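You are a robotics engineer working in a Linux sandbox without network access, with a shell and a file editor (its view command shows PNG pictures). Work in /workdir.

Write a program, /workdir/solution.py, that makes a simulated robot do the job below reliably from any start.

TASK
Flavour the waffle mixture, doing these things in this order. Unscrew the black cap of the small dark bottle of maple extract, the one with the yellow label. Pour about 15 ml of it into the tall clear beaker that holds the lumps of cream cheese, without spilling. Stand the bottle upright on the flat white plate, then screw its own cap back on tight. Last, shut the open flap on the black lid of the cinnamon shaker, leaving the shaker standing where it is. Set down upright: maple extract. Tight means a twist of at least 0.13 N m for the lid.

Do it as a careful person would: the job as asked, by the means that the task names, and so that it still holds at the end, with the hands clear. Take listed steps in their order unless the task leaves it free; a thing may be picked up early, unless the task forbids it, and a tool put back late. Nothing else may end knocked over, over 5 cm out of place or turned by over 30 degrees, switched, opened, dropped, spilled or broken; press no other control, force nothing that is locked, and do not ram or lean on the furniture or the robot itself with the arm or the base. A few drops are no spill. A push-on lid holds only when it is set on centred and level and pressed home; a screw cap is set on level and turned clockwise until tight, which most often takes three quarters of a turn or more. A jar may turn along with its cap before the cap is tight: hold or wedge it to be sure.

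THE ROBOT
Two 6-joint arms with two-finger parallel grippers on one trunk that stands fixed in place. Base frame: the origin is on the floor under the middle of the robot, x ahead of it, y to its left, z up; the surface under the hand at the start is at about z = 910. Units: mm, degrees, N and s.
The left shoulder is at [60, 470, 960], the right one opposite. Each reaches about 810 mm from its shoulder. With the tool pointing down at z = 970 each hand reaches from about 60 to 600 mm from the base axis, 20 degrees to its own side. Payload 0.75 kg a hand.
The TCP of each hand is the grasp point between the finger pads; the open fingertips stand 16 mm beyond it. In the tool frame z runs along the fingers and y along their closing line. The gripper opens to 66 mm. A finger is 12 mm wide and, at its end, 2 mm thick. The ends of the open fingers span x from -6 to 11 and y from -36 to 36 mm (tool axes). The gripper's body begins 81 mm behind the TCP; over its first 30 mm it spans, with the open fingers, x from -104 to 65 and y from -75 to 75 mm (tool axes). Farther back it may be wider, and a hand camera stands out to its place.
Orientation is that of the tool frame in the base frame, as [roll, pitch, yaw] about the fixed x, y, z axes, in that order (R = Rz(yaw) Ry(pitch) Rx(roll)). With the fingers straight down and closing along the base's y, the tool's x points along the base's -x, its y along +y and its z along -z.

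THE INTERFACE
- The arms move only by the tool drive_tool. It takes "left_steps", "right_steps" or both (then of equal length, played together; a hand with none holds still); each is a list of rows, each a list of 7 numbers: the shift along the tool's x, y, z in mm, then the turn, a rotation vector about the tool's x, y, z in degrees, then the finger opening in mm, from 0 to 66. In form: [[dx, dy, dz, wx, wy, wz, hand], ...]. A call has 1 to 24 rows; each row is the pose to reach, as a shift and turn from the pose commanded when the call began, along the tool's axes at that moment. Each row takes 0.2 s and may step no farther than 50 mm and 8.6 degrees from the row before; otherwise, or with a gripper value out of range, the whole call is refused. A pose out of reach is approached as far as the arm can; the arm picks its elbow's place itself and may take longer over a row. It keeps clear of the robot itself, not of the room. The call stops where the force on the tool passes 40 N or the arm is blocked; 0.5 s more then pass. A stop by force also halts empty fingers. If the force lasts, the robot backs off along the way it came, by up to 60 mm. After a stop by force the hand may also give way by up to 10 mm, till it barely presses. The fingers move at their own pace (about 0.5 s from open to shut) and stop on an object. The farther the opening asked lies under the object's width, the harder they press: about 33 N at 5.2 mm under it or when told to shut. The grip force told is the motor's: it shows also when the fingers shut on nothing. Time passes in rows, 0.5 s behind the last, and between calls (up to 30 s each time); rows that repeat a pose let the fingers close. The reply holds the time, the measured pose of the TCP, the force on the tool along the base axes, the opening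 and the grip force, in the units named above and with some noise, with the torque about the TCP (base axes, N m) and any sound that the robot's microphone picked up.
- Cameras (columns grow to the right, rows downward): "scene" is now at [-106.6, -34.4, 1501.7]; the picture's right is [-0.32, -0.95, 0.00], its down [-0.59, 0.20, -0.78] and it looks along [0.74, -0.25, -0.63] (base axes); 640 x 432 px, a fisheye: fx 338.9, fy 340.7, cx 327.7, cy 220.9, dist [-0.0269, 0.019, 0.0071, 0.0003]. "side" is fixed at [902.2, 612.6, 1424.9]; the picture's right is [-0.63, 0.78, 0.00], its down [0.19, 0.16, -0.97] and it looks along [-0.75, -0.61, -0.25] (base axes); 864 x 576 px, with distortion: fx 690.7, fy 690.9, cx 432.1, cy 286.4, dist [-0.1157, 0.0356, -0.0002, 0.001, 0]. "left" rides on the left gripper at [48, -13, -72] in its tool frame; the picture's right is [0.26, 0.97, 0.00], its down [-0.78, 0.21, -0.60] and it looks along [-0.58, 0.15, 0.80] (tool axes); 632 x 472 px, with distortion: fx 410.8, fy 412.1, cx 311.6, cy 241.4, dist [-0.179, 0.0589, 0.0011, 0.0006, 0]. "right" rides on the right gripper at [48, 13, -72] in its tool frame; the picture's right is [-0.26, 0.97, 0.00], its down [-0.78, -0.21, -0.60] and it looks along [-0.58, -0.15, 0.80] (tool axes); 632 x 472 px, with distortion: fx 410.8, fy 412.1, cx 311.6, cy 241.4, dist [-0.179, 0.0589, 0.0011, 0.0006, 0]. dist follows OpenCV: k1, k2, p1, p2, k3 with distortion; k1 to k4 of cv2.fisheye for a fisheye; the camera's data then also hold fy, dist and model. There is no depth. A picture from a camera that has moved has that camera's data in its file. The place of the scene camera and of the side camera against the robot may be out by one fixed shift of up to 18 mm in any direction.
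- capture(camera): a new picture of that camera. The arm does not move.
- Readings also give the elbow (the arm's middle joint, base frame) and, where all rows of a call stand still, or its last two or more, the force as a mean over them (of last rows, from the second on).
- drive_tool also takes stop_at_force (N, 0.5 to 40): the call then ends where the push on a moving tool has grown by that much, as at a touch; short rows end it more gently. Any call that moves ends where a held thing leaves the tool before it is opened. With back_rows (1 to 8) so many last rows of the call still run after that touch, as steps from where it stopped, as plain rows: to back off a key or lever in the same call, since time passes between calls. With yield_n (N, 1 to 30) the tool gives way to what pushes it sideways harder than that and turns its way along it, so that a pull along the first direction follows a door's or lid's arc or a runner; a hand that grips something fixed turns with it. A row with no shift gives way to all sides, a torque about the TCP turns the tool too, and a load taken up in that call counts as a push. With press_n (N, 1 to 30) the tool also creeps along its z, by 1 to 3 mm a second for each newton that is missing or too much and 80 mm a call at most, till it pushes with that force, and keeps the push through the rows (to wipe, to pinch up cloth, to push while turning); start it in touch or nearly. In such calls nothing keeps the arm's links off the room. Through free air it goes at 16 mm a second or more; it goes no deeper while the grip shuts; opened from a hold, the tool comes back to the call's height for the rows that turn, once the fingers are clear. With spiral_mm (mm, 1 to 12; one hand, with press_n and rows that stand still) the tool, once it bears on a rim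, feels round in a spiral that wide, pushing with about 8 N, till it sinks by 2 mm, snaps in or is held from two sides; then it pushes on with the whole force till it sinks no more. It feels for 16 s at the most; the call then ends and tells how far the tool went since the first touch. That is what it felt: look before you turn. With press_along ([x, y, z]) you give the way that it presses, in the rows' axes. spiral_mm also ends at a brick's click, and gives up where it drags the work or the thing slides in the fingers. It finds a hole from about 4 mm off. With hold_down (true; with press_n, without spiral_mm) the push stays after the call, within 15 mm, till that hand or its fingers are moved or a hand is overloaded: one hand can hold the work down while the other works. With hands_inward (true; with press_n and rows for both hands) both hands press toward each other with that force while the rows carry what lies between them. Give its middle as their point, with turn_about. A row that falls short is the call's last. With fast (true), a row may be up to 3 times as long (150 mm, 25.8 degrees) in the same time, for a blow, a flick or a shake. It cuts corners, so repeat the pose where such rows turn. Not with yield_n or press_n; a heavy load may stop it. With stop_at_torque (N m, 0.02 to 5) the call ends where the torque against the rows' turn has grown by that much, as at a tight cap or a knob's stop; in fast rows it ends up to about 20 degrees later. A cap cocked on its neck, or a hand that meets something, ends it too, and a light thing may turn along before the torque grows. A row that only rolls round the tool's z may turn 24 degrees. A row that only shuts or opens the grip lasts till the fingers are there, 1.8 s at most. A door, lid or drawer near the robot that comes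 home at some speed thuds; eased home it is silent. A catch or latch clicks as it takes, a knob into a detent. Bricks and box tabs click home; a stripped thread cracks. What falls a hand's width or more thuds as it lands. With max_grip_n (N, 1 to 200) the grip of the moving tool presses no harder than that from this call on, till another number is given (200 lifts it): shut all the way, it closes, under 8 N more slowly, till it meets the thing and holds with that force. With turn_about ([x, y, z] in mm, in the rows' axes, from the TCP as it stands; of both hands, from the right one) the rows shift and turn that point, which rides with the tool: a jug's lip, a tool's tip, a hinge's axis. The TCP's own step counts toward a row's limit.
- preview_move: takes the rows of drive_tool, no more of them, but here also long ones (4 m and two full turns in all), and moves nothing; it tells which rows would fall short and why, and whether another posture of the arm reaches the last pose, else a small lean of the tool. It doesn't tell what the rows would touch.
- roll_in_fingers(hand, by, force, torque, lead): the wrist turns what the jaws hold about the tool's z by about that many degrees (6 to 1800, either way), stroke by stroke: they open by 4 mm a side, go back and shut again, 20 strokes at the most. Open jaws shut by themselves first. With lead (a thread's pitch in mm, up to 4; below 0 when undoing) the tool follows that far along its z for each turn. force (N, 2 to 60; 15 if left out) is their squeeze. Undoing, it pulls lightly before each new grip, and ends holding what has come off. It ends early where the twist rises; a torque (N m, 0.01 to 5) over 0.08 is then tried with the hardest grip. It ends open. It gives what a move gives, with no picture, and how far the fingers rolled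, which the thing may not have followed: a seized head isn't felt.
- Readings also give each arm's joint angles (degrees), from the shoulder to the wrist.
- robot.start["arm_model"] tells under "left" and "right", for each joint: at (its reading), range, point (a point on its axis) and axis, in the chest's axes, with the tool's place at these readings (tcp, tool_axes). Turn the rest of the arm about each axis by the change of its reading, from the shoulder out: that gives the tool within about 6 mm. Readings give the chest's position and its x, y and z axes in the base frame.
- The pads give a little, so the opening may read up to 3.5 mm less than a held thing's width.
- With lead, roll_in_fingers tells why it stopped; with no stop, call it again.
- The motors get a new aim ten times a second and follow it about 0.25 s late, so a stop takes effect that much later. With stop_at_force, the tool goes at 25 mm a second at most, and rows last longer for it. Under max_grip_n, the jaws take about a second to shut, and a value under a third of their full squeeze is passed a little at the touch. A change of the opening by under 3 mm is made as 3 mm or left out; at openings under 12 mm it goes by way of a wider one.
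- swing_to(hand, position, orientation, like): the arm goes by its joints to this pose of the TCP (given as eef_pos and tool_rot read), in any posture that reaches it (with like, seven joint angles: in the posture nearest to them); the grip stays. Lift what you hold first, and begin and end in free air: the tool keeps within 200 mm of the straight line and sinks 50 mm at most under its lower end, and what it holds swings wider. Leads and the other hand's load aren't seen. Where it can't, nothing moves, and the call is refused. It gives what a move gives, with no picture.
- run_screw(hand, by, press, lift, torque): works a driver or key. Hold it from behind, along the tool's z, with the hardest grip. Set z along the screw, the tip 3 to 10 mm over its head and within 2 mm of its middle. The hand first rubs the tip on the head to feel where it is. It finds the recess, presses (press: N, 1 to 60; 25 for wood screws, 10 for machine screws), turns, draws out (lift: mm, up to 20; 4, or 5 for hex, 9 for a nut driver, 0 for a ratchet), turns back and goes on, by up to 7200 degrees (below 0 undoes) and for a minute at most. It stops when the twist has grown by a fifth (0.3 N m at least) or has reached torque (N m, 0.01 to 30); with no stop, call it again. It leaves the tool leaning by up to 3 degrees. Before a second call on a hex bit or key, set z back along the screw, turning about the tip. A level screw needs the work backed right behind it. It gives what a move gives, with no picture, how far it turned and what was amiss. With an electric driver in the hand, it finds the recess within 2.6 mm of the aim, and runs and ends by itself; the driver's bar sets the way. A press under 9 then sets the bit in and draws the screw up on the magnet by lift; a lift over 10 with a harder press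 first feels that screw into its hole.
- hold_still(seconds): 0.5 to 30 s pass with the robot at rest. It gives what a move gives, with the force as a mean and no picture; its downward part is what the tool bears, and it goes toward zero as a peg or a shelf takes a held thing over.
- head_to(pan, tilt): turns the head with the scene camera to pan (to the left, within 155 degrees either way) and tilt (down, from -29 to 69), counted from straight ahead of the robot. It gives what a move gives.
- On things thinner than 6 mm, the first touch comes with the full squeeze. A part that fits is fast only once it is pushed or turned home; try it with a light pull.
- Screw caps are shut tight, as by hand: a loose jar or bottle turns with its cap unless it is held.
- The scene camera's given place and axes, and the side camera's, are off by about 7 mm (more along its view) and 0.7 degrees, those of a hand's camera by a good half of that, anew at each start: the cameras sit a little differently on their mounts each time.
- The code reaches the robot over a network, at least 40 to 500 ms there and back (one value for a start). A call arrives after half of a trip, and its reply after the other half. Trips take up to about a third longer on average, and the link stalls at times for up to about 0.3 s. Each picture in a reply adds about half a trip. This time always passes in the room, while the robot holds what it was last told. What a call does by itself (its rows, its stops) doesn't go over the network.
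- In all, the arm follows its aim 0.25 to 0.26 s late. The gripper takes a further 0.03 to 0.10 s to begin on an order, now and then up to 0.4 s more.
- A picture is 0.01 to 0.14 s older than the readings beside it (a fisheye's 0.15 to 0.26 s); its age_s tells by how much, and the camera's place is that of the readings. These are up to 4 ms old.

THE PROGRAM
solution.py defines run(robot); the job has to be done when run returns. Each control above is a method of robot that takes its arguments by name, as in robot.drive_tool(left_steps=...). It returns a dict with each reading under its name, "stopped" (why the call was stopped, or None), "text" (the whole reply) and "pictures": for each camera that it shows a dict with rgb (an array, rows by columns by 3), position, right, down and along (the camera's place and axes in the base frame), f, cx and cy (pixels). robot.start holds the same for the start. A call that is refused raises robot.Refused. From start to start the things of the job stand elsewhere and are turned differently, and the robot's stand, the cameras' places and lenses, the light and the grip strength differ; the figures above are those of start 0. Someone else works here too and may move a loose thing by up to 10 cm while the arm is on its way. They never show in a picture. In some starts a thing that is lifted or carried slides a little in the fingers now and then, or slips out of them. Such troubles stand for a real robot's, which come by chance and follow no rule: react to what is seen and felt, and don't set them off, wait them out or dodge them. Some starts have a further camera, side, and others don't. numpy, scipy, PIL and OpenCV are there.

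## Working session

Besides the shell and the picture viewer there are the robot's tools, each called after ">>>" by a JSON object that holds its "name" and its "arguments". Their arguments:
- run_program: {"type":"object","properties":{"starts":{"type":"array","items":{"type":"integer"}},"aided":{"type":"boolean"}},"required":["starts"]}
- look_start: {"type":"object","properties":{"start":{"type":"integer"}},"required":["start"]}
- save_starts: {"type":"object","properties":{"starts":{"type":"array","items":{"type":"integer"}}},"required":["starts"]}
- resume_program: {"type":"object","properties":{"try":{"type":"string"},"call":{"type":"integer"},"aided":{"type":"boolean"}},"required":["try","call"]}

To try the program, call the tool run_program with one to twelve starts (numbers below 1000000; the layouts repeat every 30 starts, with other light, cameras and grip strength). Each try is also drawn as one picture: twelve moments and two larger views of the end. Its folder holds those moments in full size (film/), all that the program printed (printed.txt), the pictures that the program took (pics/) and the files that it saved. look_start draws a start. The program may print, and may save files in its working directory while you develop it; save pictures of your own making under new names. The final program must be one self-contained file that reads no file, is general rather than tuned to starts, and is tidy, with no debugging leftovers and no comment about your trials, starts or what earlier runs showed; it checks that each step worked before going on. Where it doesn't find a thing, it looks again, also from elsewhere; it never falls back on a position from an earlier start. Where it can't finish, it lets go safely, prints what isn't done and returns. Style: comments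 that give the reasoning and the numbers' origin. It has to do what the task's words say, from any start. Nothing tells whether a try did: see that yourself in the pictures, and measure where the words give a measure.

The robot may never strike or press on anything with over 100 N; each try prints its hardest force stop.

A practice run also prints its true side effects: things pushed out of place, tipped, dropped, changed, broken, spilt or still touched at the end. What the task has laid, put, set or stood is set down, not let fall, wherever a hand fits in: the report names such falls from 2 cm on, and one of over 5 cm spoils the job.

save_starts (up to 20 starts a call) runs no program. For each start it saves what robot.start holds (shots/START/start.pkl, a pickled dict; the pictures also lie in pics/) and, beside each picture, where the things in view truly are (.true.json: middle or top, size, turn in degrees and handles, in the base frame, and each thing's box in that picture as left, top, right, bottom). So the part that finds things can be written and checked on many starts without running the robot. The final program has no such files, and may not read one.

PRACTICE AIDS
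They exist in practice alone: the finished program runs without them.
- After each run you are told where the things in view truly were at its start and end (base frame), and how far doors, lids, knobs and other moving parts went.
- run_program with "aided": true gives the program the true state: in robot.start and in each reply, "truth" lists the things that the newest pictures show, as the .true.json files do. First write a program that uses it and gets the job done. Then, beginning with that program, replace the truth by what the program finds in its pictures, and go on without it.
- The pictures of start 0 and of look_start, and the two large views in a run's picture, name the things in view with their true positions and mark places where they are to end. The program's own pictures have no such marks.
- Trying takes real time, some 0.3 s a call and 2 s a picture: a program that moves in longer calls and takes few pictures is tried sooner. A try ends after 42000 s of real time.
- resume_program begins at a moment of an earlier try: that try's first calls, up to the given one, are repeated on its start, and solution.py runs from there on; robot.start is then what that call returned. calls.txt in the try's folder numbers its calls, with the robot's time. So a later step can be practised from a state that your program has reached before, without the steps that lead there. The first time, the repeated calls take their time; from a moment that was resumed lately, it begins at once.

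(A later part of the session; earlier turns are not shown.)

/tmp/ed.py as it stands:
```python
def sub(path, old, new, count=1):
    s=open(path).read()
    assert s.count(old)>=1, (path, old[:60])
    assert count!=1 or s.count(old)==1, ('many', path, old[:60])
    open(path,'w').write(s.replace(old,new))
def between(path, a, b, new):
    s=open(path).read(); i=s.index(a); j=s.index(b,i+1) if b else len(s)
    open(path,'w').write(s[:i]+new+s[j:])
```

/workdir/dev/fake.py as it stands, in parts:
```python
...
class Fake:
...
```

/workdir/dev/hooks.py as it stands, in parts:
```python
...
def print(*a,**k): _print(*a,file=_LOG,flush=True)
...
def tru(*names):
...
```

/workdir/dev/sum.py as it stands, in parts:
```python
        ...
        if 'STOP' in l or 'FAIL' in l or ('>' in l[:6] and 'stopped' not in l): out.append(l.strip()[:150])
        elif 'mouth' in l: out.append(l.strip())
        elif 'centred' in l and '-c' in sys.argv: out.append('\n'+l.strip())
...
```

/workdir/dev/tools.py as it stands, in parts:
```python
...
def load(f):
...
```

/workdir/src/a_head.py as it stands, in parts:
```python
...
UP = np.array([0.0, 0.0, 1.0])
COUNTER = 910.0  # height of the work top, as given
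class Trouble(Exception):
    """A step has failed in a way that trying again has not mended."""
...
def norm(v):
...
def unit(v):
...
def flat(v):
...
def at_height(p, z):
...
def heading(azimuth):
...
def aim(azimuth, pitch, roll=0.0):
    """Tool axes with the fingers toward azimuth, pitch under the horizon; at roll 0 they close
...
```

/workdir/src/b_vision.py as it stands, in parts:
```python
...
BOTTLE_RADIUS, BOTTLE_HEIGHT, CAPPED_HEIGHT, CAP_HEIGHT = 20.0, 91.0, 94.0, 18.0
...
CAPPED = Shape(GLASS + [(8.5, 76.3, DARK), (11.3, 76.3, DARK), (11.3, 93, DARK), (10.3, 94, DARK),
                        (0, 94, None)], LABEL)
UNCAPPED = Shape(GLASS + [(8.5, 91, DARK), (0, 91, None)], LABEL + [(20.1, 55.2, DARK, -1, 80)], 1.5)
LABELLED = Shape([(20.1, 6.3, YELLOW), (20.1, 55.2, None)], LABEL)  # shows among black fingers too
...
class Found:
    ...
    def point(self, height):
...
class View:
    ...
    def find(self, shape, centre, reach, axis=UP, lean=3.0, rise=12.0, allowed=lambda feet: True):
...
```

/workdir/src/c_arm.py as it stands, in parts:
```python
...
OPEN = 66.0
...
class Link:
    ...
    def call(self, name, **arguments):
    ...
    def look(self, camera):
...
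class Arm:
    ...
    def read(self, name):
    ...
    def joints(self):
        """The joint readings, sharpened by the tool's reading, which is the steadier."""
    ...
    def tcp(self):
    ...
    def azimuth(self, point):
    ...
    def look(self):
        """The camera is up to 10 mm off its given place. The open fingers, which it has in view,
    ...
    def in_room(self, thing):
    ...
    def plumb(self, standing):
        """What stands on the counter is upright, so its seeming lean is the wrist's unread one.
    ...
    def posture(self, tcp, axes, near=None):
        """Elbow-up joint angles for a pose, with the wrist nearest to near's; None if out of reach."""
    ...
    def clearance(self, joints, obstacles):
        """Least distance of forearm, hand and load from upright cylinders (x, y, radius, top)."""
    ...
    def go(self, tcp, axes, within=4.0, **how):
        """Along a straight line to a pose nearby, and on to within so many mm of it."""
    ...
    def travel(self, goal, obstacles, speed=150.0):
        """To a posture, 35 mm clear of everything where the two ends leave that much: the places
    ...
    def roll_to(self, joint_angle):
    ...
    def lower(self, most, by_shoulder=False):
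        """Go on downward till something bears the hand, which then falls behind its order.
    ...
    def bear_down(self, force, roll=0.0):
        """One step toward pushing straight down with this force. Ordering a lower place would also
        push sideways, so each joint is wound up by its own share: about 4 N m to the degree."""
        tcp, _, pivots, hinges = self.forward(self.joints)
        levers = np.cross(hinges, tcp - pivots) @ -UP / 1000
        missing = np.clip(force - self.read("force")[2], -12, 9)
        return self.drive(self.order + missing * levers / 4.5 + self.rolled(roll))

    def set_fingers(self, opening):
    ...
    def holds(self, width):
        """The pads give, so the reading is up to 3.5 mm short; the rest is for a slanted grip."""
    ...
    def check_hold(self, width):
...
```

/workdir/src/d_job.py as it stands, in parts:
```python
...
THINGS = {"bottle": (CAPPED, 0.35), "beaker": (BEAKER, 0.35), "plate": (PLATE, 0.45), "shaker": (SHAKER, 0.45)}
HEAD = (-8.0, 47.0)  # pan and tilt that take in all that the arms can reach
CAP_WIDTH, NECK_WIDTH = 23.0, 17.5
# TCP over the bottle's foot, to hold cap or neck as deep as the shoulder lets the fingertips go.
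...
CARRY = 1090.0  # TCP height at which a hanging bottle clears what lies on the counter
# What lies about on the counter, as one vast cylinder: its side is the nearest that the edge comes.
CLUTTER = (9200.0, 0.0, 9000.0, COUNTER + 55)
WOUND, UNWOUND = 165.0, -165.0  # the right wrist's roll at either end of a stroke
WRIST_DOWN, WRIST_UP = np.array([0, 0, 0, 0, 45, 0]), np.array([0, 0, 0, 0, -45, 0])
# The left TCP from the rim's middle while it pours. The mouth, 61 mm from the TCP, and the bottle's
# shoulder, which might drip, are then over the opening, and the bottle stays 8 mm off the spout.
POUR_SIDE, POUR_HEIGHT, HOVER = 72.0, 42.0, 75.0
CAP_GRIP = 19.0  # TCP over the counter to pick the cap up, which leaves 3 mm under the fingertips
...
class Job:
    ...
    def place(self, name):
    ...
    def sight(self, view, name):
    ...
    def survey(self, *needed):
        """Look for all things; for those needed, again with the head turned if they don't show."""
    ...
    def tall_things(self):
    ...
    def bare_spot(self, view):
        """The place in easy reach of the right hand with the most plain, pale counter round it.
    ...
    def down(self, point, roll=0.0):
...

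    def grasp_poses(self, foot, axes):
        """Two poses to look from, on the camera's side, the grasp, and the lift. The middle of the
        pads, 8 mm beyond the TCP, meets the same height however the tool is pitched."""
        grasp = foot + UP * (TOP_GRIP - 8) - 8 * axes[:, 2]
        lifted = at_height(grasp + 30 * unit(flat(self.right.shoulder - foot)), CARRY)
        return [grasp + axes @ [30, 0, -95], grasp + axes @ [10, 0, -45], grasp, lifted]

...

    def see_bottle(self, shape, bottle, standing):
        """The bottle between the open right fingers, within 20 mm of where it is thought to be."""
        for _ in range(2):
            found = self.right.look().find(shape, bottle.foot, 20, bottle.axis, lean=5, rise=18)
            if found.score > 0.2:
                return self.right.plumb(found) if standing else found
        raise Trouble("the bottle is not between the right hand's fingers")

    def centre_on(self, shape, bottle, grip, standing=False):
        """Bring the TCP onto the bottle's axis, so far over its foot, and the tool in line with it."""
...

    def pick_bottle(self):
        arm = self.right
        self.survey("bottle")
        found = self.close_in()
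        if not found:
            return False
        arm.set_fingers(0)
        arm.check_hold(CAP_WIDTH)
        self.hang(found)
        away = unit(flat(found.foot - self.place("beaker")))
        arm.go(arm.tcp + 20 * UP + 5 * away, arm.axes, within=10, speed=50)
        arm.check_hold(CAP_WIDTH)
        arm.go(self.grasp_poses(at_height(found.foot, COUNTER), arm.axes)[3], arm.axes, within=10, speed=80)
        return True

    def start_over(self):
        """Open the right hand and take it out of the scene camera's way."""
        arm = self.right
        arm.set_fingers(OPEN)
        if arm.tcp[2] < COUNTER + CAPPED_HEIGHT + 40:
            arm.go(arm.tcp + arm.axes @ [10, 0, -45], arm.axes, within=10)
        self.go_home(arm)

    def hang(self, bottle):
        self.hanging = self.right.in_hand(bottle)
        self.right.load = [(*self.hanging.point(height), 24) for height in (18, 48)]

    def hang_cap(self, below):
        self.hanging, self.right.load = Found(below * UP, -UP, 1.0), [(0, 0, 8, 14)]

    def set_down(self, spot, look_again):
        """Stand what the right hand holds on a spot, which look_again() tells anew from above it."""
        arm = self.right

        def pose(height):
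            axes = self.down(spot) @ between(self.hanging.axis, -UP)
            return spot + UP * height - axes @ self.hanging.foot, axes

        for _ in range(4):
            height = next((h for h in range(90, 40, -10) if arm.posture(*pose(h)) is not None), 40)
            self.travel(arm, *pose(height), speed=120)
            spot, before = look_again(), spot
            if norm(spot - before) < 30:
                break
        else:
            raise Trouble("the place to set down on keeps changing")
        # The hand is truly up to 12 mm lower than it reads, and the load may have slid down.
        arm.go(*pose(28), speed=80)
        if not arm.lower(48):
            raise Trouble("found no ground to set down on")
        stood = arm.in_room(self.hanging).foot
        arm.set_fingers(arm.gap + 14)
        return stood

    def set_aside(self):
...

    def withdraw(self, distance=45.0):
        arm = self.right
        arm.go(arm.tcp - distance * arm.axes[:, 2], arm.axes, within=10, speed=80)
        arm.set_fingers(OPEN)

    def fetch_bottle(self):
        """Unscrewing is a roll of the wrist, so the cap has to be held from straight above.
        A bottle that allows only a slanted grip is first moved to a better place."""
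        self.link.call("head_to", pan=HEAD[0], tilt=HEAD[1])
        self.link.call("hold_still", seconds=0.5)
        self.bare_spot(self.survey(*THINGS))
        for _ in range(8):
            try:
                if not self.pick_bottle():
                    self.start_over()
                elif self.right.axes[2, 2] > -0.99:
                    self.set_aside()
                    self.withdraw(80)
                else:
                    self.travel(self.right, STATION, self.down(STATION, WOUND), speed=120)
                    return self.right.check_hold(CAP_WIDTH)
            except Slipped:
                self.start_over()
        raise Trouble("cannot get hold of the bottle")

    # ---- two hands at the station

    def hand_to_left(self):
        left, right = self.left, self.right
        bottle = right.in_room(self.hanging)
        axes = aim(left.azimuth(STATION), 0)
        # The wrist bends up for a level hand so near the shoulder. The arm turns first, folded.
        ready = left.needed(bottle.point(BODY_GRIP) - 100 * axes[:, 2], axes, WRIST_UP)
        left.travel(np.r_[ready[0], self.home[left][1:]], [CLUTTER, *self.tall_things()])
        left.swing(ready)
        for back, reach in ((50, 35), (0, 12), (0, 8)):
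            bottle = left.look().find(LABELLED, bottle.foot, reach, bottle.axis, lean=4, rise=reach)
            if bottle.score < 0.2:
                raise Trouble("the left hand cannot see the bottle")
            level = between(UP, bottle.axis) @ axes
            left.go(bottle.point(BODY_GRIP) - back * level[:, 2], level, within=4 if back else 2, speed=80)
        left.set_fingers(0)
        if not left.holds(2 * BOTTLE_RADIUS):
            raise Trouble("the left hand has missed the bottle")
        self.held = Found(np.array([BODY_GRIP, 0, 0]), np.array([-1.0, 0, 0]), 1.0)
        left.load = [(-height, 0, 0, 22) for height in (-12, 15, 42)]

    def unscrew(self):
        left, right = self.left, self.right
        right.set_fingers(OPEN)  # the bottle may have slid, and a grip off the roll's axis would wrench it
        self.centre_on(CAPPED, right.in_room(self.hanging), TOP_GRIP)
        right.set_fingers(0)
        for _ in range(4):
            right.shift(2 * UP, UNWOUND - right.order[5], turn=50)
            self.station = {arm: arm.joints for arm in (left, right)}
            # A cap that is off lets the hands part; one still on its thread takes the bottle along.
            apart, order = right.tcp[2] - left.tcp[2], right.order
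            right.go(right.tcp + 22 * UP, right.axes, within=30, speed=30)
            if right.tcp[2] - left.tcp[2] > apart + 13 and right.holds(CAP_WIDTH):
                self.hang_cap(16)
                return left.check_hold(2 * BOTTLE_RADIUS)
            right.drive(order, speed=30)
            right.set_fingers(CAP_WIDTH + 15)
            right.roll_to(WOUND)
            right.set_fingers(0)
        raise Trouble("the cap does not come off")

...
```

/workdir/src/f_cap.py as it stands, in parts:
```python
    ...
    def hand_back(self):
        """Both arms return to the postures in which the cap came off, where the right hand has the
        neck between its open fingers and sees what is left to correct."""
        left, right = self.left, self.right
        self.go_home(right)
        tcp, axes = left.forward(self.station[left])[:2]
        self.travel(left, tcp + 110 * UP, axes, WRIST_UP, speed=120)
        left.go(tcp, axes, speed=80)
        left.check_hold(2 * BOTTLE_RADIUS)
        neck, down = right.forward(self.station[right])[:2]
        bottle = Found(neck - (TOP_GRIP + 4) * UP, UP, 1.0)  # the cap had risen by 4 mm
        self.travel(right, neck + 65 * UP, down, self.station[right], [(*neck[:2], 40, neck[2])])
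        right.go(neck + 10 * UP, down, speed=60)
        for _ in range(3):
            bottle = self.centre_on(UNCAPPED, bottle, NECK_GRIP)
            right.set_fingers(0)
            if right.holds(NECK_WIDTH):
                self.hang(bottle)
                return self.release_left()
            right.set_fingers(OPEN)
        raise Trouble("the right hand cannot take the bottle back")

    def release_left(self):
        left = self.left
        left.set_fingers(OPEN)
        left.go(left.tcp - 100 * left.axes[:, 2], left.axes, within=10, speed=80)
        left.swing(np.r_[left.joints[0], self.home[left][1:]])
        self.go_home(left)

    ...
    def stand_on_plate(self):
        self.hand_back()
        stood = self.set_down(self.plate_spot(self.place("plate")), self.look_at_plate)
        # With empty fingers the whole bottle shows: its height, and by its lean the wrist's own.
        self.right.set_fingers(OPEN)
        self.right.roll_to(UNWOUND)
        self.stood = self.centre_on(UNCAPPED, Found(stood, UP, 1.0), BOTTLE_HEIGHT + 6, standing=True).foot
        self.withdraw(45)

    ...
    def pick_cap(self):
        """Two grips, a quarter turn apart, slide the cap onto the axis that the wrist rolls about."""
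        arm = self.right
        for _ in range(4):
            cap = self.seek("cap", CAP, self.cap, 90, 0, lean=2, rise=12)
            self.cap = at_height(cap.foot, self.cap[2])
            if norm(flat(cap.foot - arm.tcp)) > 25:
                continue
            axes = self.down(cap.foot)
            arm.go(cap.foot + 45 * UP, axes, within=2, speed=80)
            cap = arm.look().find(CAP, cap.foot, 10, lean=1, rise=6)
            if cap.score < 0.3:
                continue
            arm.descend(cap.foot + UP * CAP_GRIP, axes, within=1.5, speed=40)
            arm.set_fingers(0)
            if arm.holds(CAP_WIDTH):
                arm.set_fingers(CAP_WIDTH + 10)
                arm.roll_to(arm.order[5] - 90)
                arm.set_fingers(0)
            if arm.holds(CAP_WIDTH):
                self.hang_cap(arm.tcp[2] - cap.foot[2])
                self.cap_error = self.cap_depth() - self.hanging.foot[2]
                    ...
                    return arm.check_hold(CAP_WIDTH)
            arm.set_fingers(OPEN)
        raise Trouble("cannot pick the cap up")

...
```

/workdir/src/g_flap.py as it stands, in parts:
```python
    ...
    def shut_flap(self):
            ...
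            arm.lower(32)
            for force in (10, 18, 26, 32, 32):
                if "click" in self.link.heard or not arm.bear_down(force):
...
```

```bash
cd /workdir && cat > /tmp/e2.py <<'EOF'
exec(open('/tmp/ed.py').read())
D='src/d_job.py'
between(D,'CAP_WIDTH, NECK_WIDTH','# What lies about','''CAP_WIDTH = 23.0
# The right TCP over the bottle's foot: to hold the cap as deep as the shoulder lets the fingertips
# go, and to carry the bottle by its body, where it can slide by 25 mm and still be held.
TOP_GRIP, CARRY_GRIP = 90.0, 45.0
BODY_GRIP = 22.0  # the same for the left hand, whose body then stays under the right one's
# The bottle's foot where the hands meet: between the shoulders and short of the counter, where
# nothing can be in the way.
STATION = np.array([110.0, -40.0, 995.0])
CARRY = 1000.0  # the height at which its foot clears what lies on the counter
''')
sub(D,"WRIST_DOWN, WRIST_UP =","CROSSED = 90.0  # and the roll, either way, at which the hands' fingers pass between each other\nWRIST_DOWN, WRIST_UP =")
sub(D,"mouth, 61 mm from","mouth, 69 mm from")
sub(D,"POUR_SIDE, POUR_HEIGHT, HOVER = 72.0,","POUR_SIDE, POUR_HEIGHT, HOVER = 80.0,")
between(D,'    def grasp_poses(','    def see_bottle(','''    def grasp_poses(self, foot, way):
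        """For a way (pitch, swerve, roll, grip): the tool's axes, and two places to look from, on
        the camera's side, the grasp, and the lift, which draws in from the end of the reach. The
        middle of the pads, 8 mm beyond the TCP, meets the same height at any pitch."""
        pitch, swerve, roll, grip = way
        axes, inward = aim(self.right.azimuth(foot) + swerve, pitch, roll), flat(self.right.shoulder - foot)
        grasp = foot + UP * (grip - 8) - 8 * axes[:, 2]
        lifted = grasp + UP * (CARRY - COUNTER) + unit(inward) * np.clip(norm(inward) - 470, 0, 30)
        return axes, [grasp + axes @ [30, 0, -95], grasp + axes @ [10, 0, -45], grasp, lifted]

    def choose_grasp(self, foot, before):
        """Straight down and by the body if it can be; else pitched, turned or by the cap, as little
        as reach and room ask. Each drawback counts as so many mm of room."""
        arm, options = self.right, []
        slants = ([(90, 0, roll) for roll in range(-135, 136, 45)]
                  + [(pitch, swerve, 0) for pitch in (75, 60, 45) for swerve in range(-60, 61, 15)])
        for (pitch, swerve, roll), grip in itertools.product(slants, (CARRY_GRIP, TOP_GRIP)):
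            way = (pitch, swerve, roll, grip)
            worth = 4 * (way == before) - (90 - pitch) / 5 - abs(swerve) / 15 - abs(roll) / 45 - 15 * (grip == TOP_GRIP)
            if options and worth + 35 < max(options)[0]:
                continue
            axes, places = self.grasp_poses(foot, way)
            postures = [arm.posture(tcp, axes, self.home[arm]) for tcp in places]
            if all(joints is not None and joints[2] > 36 and joints[4] > 15 for joints in postures):
                room = arm.clearance(np.array(postures), self.tall_things()).min()
                options.append((worth + min(room, 35), room, way))
        _, room, way = max(options, default=(0, 0, None))
        if room < 5:
            raise Trouble("no room or reach to take the bottle")
        return way

    def close_in(self):
        """Bring the open fingers round the bottle, looking before each step. Gives the bottle and
        the way to take it, or None if it is lost."""
        arm, foot = self.right, self.place("bottle")
        way = self.choose_grasp(foot, None)
        for _ in range(5):
            axes, places = self.grasp_poses(foot, way)
            self.travel(arm, places[0], axes, self.home[arm], [(*foot[:2], BOTTLE_RADIUS, COUNTER + CAPPED_HEIGHT)])
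            before = self.seen["bottle"], foot, way
            in_sight = self.sight(self.link.look("scene"), "bottle")
            if norm(self.seen["bottle"] - before[0]) > 15:
                foot = self.place("bottle")
                way = self.choose_grasp(foot, way)
                continue
            found = arm.look().find(CAPPED, foot, 50, rise=20)
            if found.score < 0.15:
                return None
            found = arm.plumb(found)
            foot = at_height(found.foot, COUNTER)
            # Unless the bottle was moved unseen, the cameras' difference holds for all things.
            if in_sight or norm(foot - self.seen["bottle"]) < 40:
                self.bias = foot - self.seen["bottle"]
            way = self.choose_grasp(foot, way)
            if norm(foot - before[1]) < 15 and way == before[2]:
                break
        else:
            return None
        for step, within in ((1, 3), (2, 1.5), (2, 1.5)):
            axes, places = self.grasp_poses(found.foot, way)
            if norm(places[step] - arm.tcp) < 2.5:
                break
            arm.go(places[step], axes, within, speed=80)
            found = arm.look().find(CAPPED, found.foot, 12)
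            if found.score < 0.15:
                return None
            found = arm.plumb(found)
        if norm(flat(found.foot - self.place("bottle"))) < 20:
            self.bias = flat(found.foot - self.seen["bottle"])
        return found, way

''')
between(D,'    def pick_bottle(self):','    def start_over(','''    def pick_bottle(self):
        """Gives the way that the bottle was taken, or None if it is not safely in the fingers."""
        arm = self.right
        self.survey("bottle")
        if not (choice := self.close_in()):
            return None
        found, way = choice
        axes, (_, _, grasp, lifted) = self.grasp_poses(found.foot, way)
        width = CAP_WIDTH if way[3] == TOP_GRIP else 2 * BOTTLE_RADIUS
        arm.set_fingers(0)
        arm.check_hold(width)
        self.hang(found)
        arm.go(arm.tcp + 20 * UP + 5 * unit(flat(found.foot - self.place("beaker"))), axes, within=10, speed=50)
        arm.go(lifted, axes, within=10, speed=80)
        if arm.holds(width) and self.look_at_load() < 6:
            return way
        if arm.gap > CAP_WIDTH / 2:  # it hangs too low to be carried, so it goes back
            arm.go(grasp + 65 * UP, axes, speed=80)
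            arm.lower(80)
        return None

    def look_at_load(self):
        """Notes how the bottle hangs in the right hand now, and tells how far it has slid."""
        believed = self.right.in_room(self.hanging)
        seen = self.right.look().find(LABELLED, believed.point(-10), 10, believed.axis, lean=4, rise=20)
        if seen.score < 0.3:
            return 0.0
        self.hang(seen)
        return (believed.foot - seen.foot) @ believed.axis

''')
sub(D,'''        if arm.tcp[2] < COUNTER + CAPPED_HEIGHT + 40:
            arm.go(arm.tcp + arm.axes @ [10, 0, -45], arm.axes, within=10)
''','''        if (low := COUNTER + CAPPED_HEIGHT + 40 - arm.tcp[2]) > 0:
            self.withdraw(np.clip(low, 45, 90))
''')
sub(D,'''    def withdraw(self, distance=45.0):
        arm = self.right
        arm.go(arm.tcp - distance * arm.axes[:, 2], arm.axes, within=10, speed=80)
        arm.set_fingers(OPEN)
''','''    def withdraw(self, distance):
        self.right.go(self.right.tcp - distance * self.right.axes[:, 2], self.right.axes, within=10, speed=80)
''')
sub(D,"        arm.set_fingers(arm.gap + 14)\n        return stood","        arm.set_fingers(OPEN)\n        return stood")
between(D,'    def fetch_bottle(self):','    # ---- two hands','''    def fetch_bottle(self):
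        """The left hand can take the bottle only if the right one holds its body from straight
        above. A bottle that allows no such grip is first moved to a better place."""
        self.link.call("head_to", pan=HEAD[0], tilt=HEAD[1])
        self.link.call("hold_still", seconds=0.5)
        self.bare_spot(self.survey(*THINGS))
        for _ in range(10):
            try:
                way = self.pick_bottle()
                if not way:
                    self.start_over()
                elif way[0] < 90 or way[3] != CARRY_GRIP:
                    self.look_at_load
                    self.set_aside()
                    self.withdraw(95)
                else:
                    self.travel(self.right, STATION + CARRY_GRIP * UP, self.down(STATION, CROSSED), speed=120)
                    return self.look_at_load()
            except Slipped:
                self.start_over()
        raise Trouble("cannot get hold of the bottle")

''')
sub(D,"                    self.look_at_load\n","")
sub(D,"for height in (-12, 15, 42)]","for height in (-4, 23, 50)]")
sub(D,'''        right.set_fingers(OPEN)  # the bottle may have slid, and a grip off the roll's axis would wrench it
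        self.centre_on(CAPPED, right.in_room(self.hanging), TOP_GRIP)
''','''        bottle = right.in_room(self.hanging)
        right.set_fingers(OPEN)
        right.go(bottle.point(TOP_GRIP + 8), right.axes, speed=80)
        right.roll_to(WOUND)
        self.centre_on(CAPPED, bottle, TOP_GRIP)  # a grip off the roll's axis would wrench the bottle
''')
F='src/f_cap.py'
between(F,'        for _ in range(3):\n            bottle = self.centre_on(UNCAPPED','    def release_left','''        for _ in range(3):
            bottle = self.centre_on(UNCAPPED, bottle, BOTTLE_HEIGHT + 6)
            right.roll_to(-CROSSED)
            right.go(bottle.point(CARRY_GRIP), right.axes, within=2, speed=50)
            right.set_fingers(0)
            if right.holds(2 * BOTTLE_RADIUS):
                self.hang(bottle)
                self.release_left()
                return self.look_at_load()
            right.set_fingers(OPEN)
            self.withdraw(BOTTLE_HEIGHT + 12 - CARRY_GRIP)
            right.roll_to(UNWOUND)
        raise Trouble("the right hand cannot take the bottle back")

''')
sub(F,'''        self.right.set_fingers(OPEN)
        self.right.roll_to(UNWOUND)
''','''        self.right.go(stood + UP * (BOTTLE_HEIGHT + 12), self.right.axes, speed=80)
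        self.right.roll_to(UNWOUND)
''')
sub('src/h_run.py','NECK_WIDTH','CAP_WIDTH',0)
sub('src/c_arm.py','missing * levers / 4.5','missing * levers / 6')
X='dev/x4.py'
open(X,'a').write('''
_lal=Job.look_at_load
def _lal2(self):
    r=_lal(self); print('   load slid %.1f'%r,self.hanging.foot,self.hanging.axis*57.3,tru('maple extract bottle')); return r
Job.look_at_load=_lal2
_cg=Job.choose_grasp
def _cg2(self,*a):
    t=_time.process_time(); r=_cg(self,*a); print('   way',r,'cpu %.1f'%(_time.process_time()-t),'bias',self.bias); return r
Job.choose_grasp=_cg2
''')
sub('dev/sum.py',"elif 'mouth' in l:","elif 'load slid' in l: out.append('slid'+l.split()[2])\n        elif l.startswith('   way'): out.append(l[7:l.index(')')+1].replace(' ',''))\n        elif 'mouth err' in l:")
EOF
python3 /tmp/e2.py && grep -n "NECK\|withdraw(" src/*.py; grep -n "4 N m" src/c_arm.py
```

```text
src/d_job.py:235:            self.withdraw(np.clip(low, 45, 90))
src/d_job.py:272:    def withdraw(self, distance):
src/d_job.py:288:                    self.withdraw(95)
src/d_job.py:344:        self.withdraw(90)
src/f_cap.py:27:            self.withdraw(BOTTLE_HEIGHT + 12 - CARRY_GRIP)
src/f_cap.py:58:        self.withdraw(45)
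src/f_cap.py:185:        self.withdraw(45)
323:        push sideways, so each joint is wound up by its own share: about 4 N m to the degree."""
```

```bash
cd /workdir && cat > /tmp/e3.py <<'EOF'
exec(open('/tmp/ed.py').read())
sub('src/c_arm.py','''each joint is wound up by its own share: about 4 N m to the degree."""''','''each joint is wound up by its own share. They take about 4 N m to the
        degree; counting 6 keeps the steps from overshooting."""''')
sub('src/g_flap.py','for force in (10, 18, 26, 32, 32):','for force in (10, 18, 26, 32, 36, 40, 44):')
EOF
python3 /tmp/e3.py; cat > /tmp/t.py <<'EOF'
exec(open('/workdir/dev/fake.py').read())
j=Job(Fake(0)); r=j.right; l=j.left; print(r.limits.T)
for pitch in (45,60,90):
  for reach in (320,350,380,485):
    spot=at_height(r.shoulder+reach*heading(0),COUNTER); ax=aim(0,pitch); g=spot+37*UP-8*ax[:,2]
    out=[]
    for p in (g+90*UP,g-15*UP,g-95*ax[:,2]):
        q=r.posture(p,ax); out.append(None if q is None else q[[1,2,4]].round())
    print(pitch,reach,out)
for roll in (90,-90): print(r.posture(STATION+45*UP,j.down(STATION,roll)))
print(l.posture(STATION+22*UP,aim(l.azimuth(STATION),0),WRIST_UP), l.posture(STATION+22*UP-100*aim(l.azimuth(STATION),0)[:,2],aim(l.azimuth(STATION),0),WRIST_UP))
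import time
for n in range(20):
    try: T={t['name']:t for t in json.load(open(glob.glob(f'/workdir/shots/{n}/pics/*scene.true.json')[0]))}
    except Exception as e: print(n,e); continue
    try:
        j.seen={k:at_height(T[v]['centre'],COUNTER) for k,v in dict(bottle='maple extract bottle',beaker='mixing beaker',shaker='cinnamon shaker flap').items()}
    except Exception as e: print(n,e); continue
    t=time.time(); w=j.choose_grasp(j.seen['bottle'],None); ax,P=j.grasp_poses(j.seen['bottle'],w)
    print(n,w,'room %.0f'%r.clearance(np.array([r.posture(p,ax,j.home[r]) for p in P]),j.tall_things()).min(),'%.1fs'%(time.time()-t))
EOF
python3 /tmp/t.py
```

```text
[[-175. -104.    2. -175. -105. -175.]
 [ 175.   70.  178.  175.  126.  175.]]
45 320 [array([-35., 136.,  34.]), array([-24., 151.,   8.]), array([-50., 147.,  38.])]
45 350 [array([-28., 131.,  32.]), array([-17., 145.,   7.]), array([-42., 144.,  33.])]
45 380 [array([-22., 127.,  30.]), array([-12., 140.,   7.]), array([-35., 140.,  30.])]
45 485 [array([ -2., 107.,  30.]), array([  6., 119.,  10.]), array([-13., 124.,  25.])]
60 320 [array([-27., 124.,  53.]), array([-19., 140.,  30.]), array([-36., 132.,  55.])]
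60 350 [array([-21., 119.,  51.]), array([-13., 134.,  29.]), array([-30., 128.,  52.])]
60 380 [array([-15., 114.,  51.]), array([ -8., 129.,  29.]), array([-24., 123.,  51.])]
60 485 [array([ 5., 93., 53.]), array([ 10., 106.,  34.]), array([ -4., 104.,  50.])]
90 320 [array([ -7., 101.,  86.]), array([ -3., 117.,  66.]), array([ -7., 100.,  87.])]
90 350 [array([-2., 95., 87.]), array([  3., 110.,  67.]), array([-2., 94., 88.])]
90 380 [array([ 4., 88., 88.]), array([  8., 103.,  69.]), array([ 4., 87., 89.])]
90 485 [array([27., 55., 98.]), array([27., 74., 79.]), array([ 27.,  54., 100.])]
[83.4 14.6 74.5  0.1 90.9 90. ]
[ 83.4  14.6  74.5  -0.   90.9 -90. ]
[ 84.4  10.9 128.    0.  -48.9  -0. ] [ 84.4  -3.6 148.7   0.  -55.   -0. ]
0 string indices must be integers, not 'str'
1 string indices must be integers, not 'str'
2 string indices must be integers, not 'str'
3 string indices must be integers, not 'str'
4 string indices must be integers, not 'str'
5 string indices must be integers, not 'str'
6 string indices must be integers, not 'str'
7 string indices must be integers, not 'str'
8 string indices must be integers, not 'str'
9 string indices must be integers, not 'str'
10 string indices must be integers, not 'str'
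11 string indices must be integers, not 'str'
12 string indices must be integers, not 'str'
13 string indices must be integers, not 'str'
14 string indices must be integers, not 'str'
15 string indices must be integers, not 'str'
16 string indices must be integers, not 'str'
17 string indices must be integers, not 'str'
18 string indices must be integers, not 'str'
19 string indices must be integers, not 'str'
```

```bash
cd /workdir && head -c 300 shots/0/pics/*scene.true.json; cat > /tmp/t.py <<'EOF'
exec(open('/workdir/dev/fake.py').read())
j=Job(Fake(0)); r=j.right; l=j.left
import time
for n in range(20):
    T={}
    for f in glob.glob(f'/workdir/shots/{n}/pics/*.true.json'):
        d=json.load(open(f)); d=d['things'] if isinstance(d,dict) and 'things' in d else d
        T.update({t['name']:t for t in d} if isinstance(d,list) else d)
    try:
        j.seen={k:at_height(T[v]['centre'],COUNTER) for k,v in dict(bottle='maple extract bottle',beaker='mixing beaker',shaker='cinnamon shaker flap').items()}
    except Exception as e: print(n,e); continue
    t=time.time(); w=j.choose_grasp(j.seen['bottle'],None); ax,P=j.grasp_poses(j.seen['bottle'],w)
    print(n,w,'reach %.0f'%norm(flat(j.seen['bottle']-r.shoulder)),'room %.0f'%r.clearance(np.array([r.posture(p,ax,j.home[r]) for p in P]),j.tall_things()).min(),'%.1fs'%(time.time()-t))
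EOF
python3 /tmp/t.py
```

```text
{"time_s": 0.0, "things": [{"name": "maple extract bottle", "centre": [473.0, -79.0, 955.0], "size": [40.0, 40.0, 91.0], "yaw": -17.0, "tilt": 0, "foot_top_z": [910.0, 1001.0], "box": [263, 239, 283, 267]}, {"name": "mixing beaker", "centre": [375.0, 64.0, 1005.0], "size": [108.0, 100.0, 190.0], "ya0 (75, 0, 0, 45.0) reach 569 room 48 0.7s
1 (60, 60, 0, 45.0) reach 593 room 23 1.2s
2 (75, -30, 0, 45.0) reach 385 room 34 0.1s
3 (45, 0, 0, 45.0) reach 617 room 49 1.5s
4 (90, 0, 0, 45.0) reach 310 room 67 0.0s
5 (90, 0, 45, 45.0) reach 449 room 62 0.0s
6 (90, 0, 0, 45.0) reach 412 room 106 0.0s
7 (90, 0, 0, 45.0) reach 419 room 89 0.0s
8 (45, -45, 0, 45.0) reach 585 room 26 1.1s
9 (75, 0, 0, 45.0) reach 532 room 39 0.2s
10 (45, -60, 0, 45.0) reach 558 room 43 0.9s
11 (60, 0, 0, 45.0) reach 664 room 69 1.7s
12 (45, 60, 0, 45.0) reach 533 room 40 0.7s
13 (75, -30, 0, 45.0) reach 373 room 36 0.1s
14 (90, 0, 0, 45.0) reach 485 room 56 0.0s
15 (75, 30, 0, 45.0) reach 568 room 35 0.7s
16 (75, 0, 0, 45.0) reach 577 room 143 0.7s
17 (90, 0, -45, 45.0) reach 422 room 48 0.0s
18 (90, 0, 90, 45.0) reach 455 room 34 0.1s
19 (45, 0, 0, 45.0) reach 673 room 65 2.2s
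```

```bash
cd /workdir && cat > /tmp/e3.py <<'EOF'
exec(open('/tmp/ed.py').read())
D='src/d_job.py'
between(D,'        slants = (','            worth = ','''        # Set down any flatter than this, the body grip would straighten the wrist.
        ways = [(pitch, swerve, 0, grip) for grip, flattest in ((CARRY_GRIP, 50), (TOP_GRIP, 40))
                for pitch in (75, 62, flattest) for swerve in range(-60, 61, 15)]
        for way in [(90, 0, roll, grip) for grip in (CARRY_GRIP, TOP_GRIP) for roll in range(-135, 136, 45)] + ways:
            pitch, swerve, roll, grip = way
''')
EOF
python3 /tmp/e3.py; python3 /tmp/t.py;  python3 dev/build.py fetch_bottle,hand_to_left,unscrew,park_cap,stand_on_plate,pick_cap,set_cap_on,screw_tight,finish dev/x4.py && python3 -c "
import os; os.chdir('/tmp'); exec(open('/workdir/solution.py').read())"
```

```text
0 (75, 0, 0, 45.0) reach 569 room 48 0.7s
1 (62, 60, 0, 45.0) reach 593 room 23 1.1s
2 (62, 0, 0, 45.0) reach 385 room 50 0.1s
3 (50, 0, 0, 45.0) reach 617 room 49 1.1s
4 (90, 0, 0, 45.0) reach 310 room 67 0.0s
5 (90, 0, 45, 45.0) reach 449 room 62 0.0s
6 (90, 0, 0, 45.0) reach 412 room 106 0.0s
7 (90, 0, 0, 45.0) reach 419 room 89 0.0s
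8 (50, -30, 0, 45.0) reach 585 room 13 1.2s
9 (75, 0, 0, 45.0) reach 532 room 39 0.1s
10 (50, -45, 0, 45.0) reach 558 room 33 0.7s
11 (50, 0, 0, 45.0) reach 664 room 82 1.6s
12 (50, 45, 0, 45.0) reach 533 room 29 0.6s
13 (75, -30, 0, 45.0) reach 373 room 36 0.1s
14 (90, 0, 0, 45.0) reach 485 room 56 0.0s
15 (75, 30, 0, 45.0) reach 568 room 35 0.7s
16 (75, 0, 0, 45.0) reach 577 room 143 1.2s
17 (90, 0, -45, 45.0) reach 422 room 48 0.1s
18 (90, 0, 90, 45.0) reach 455 room 34 0.1s
19 (50, 0, 0, 45.0) reach 673 room 65 1.9s
```

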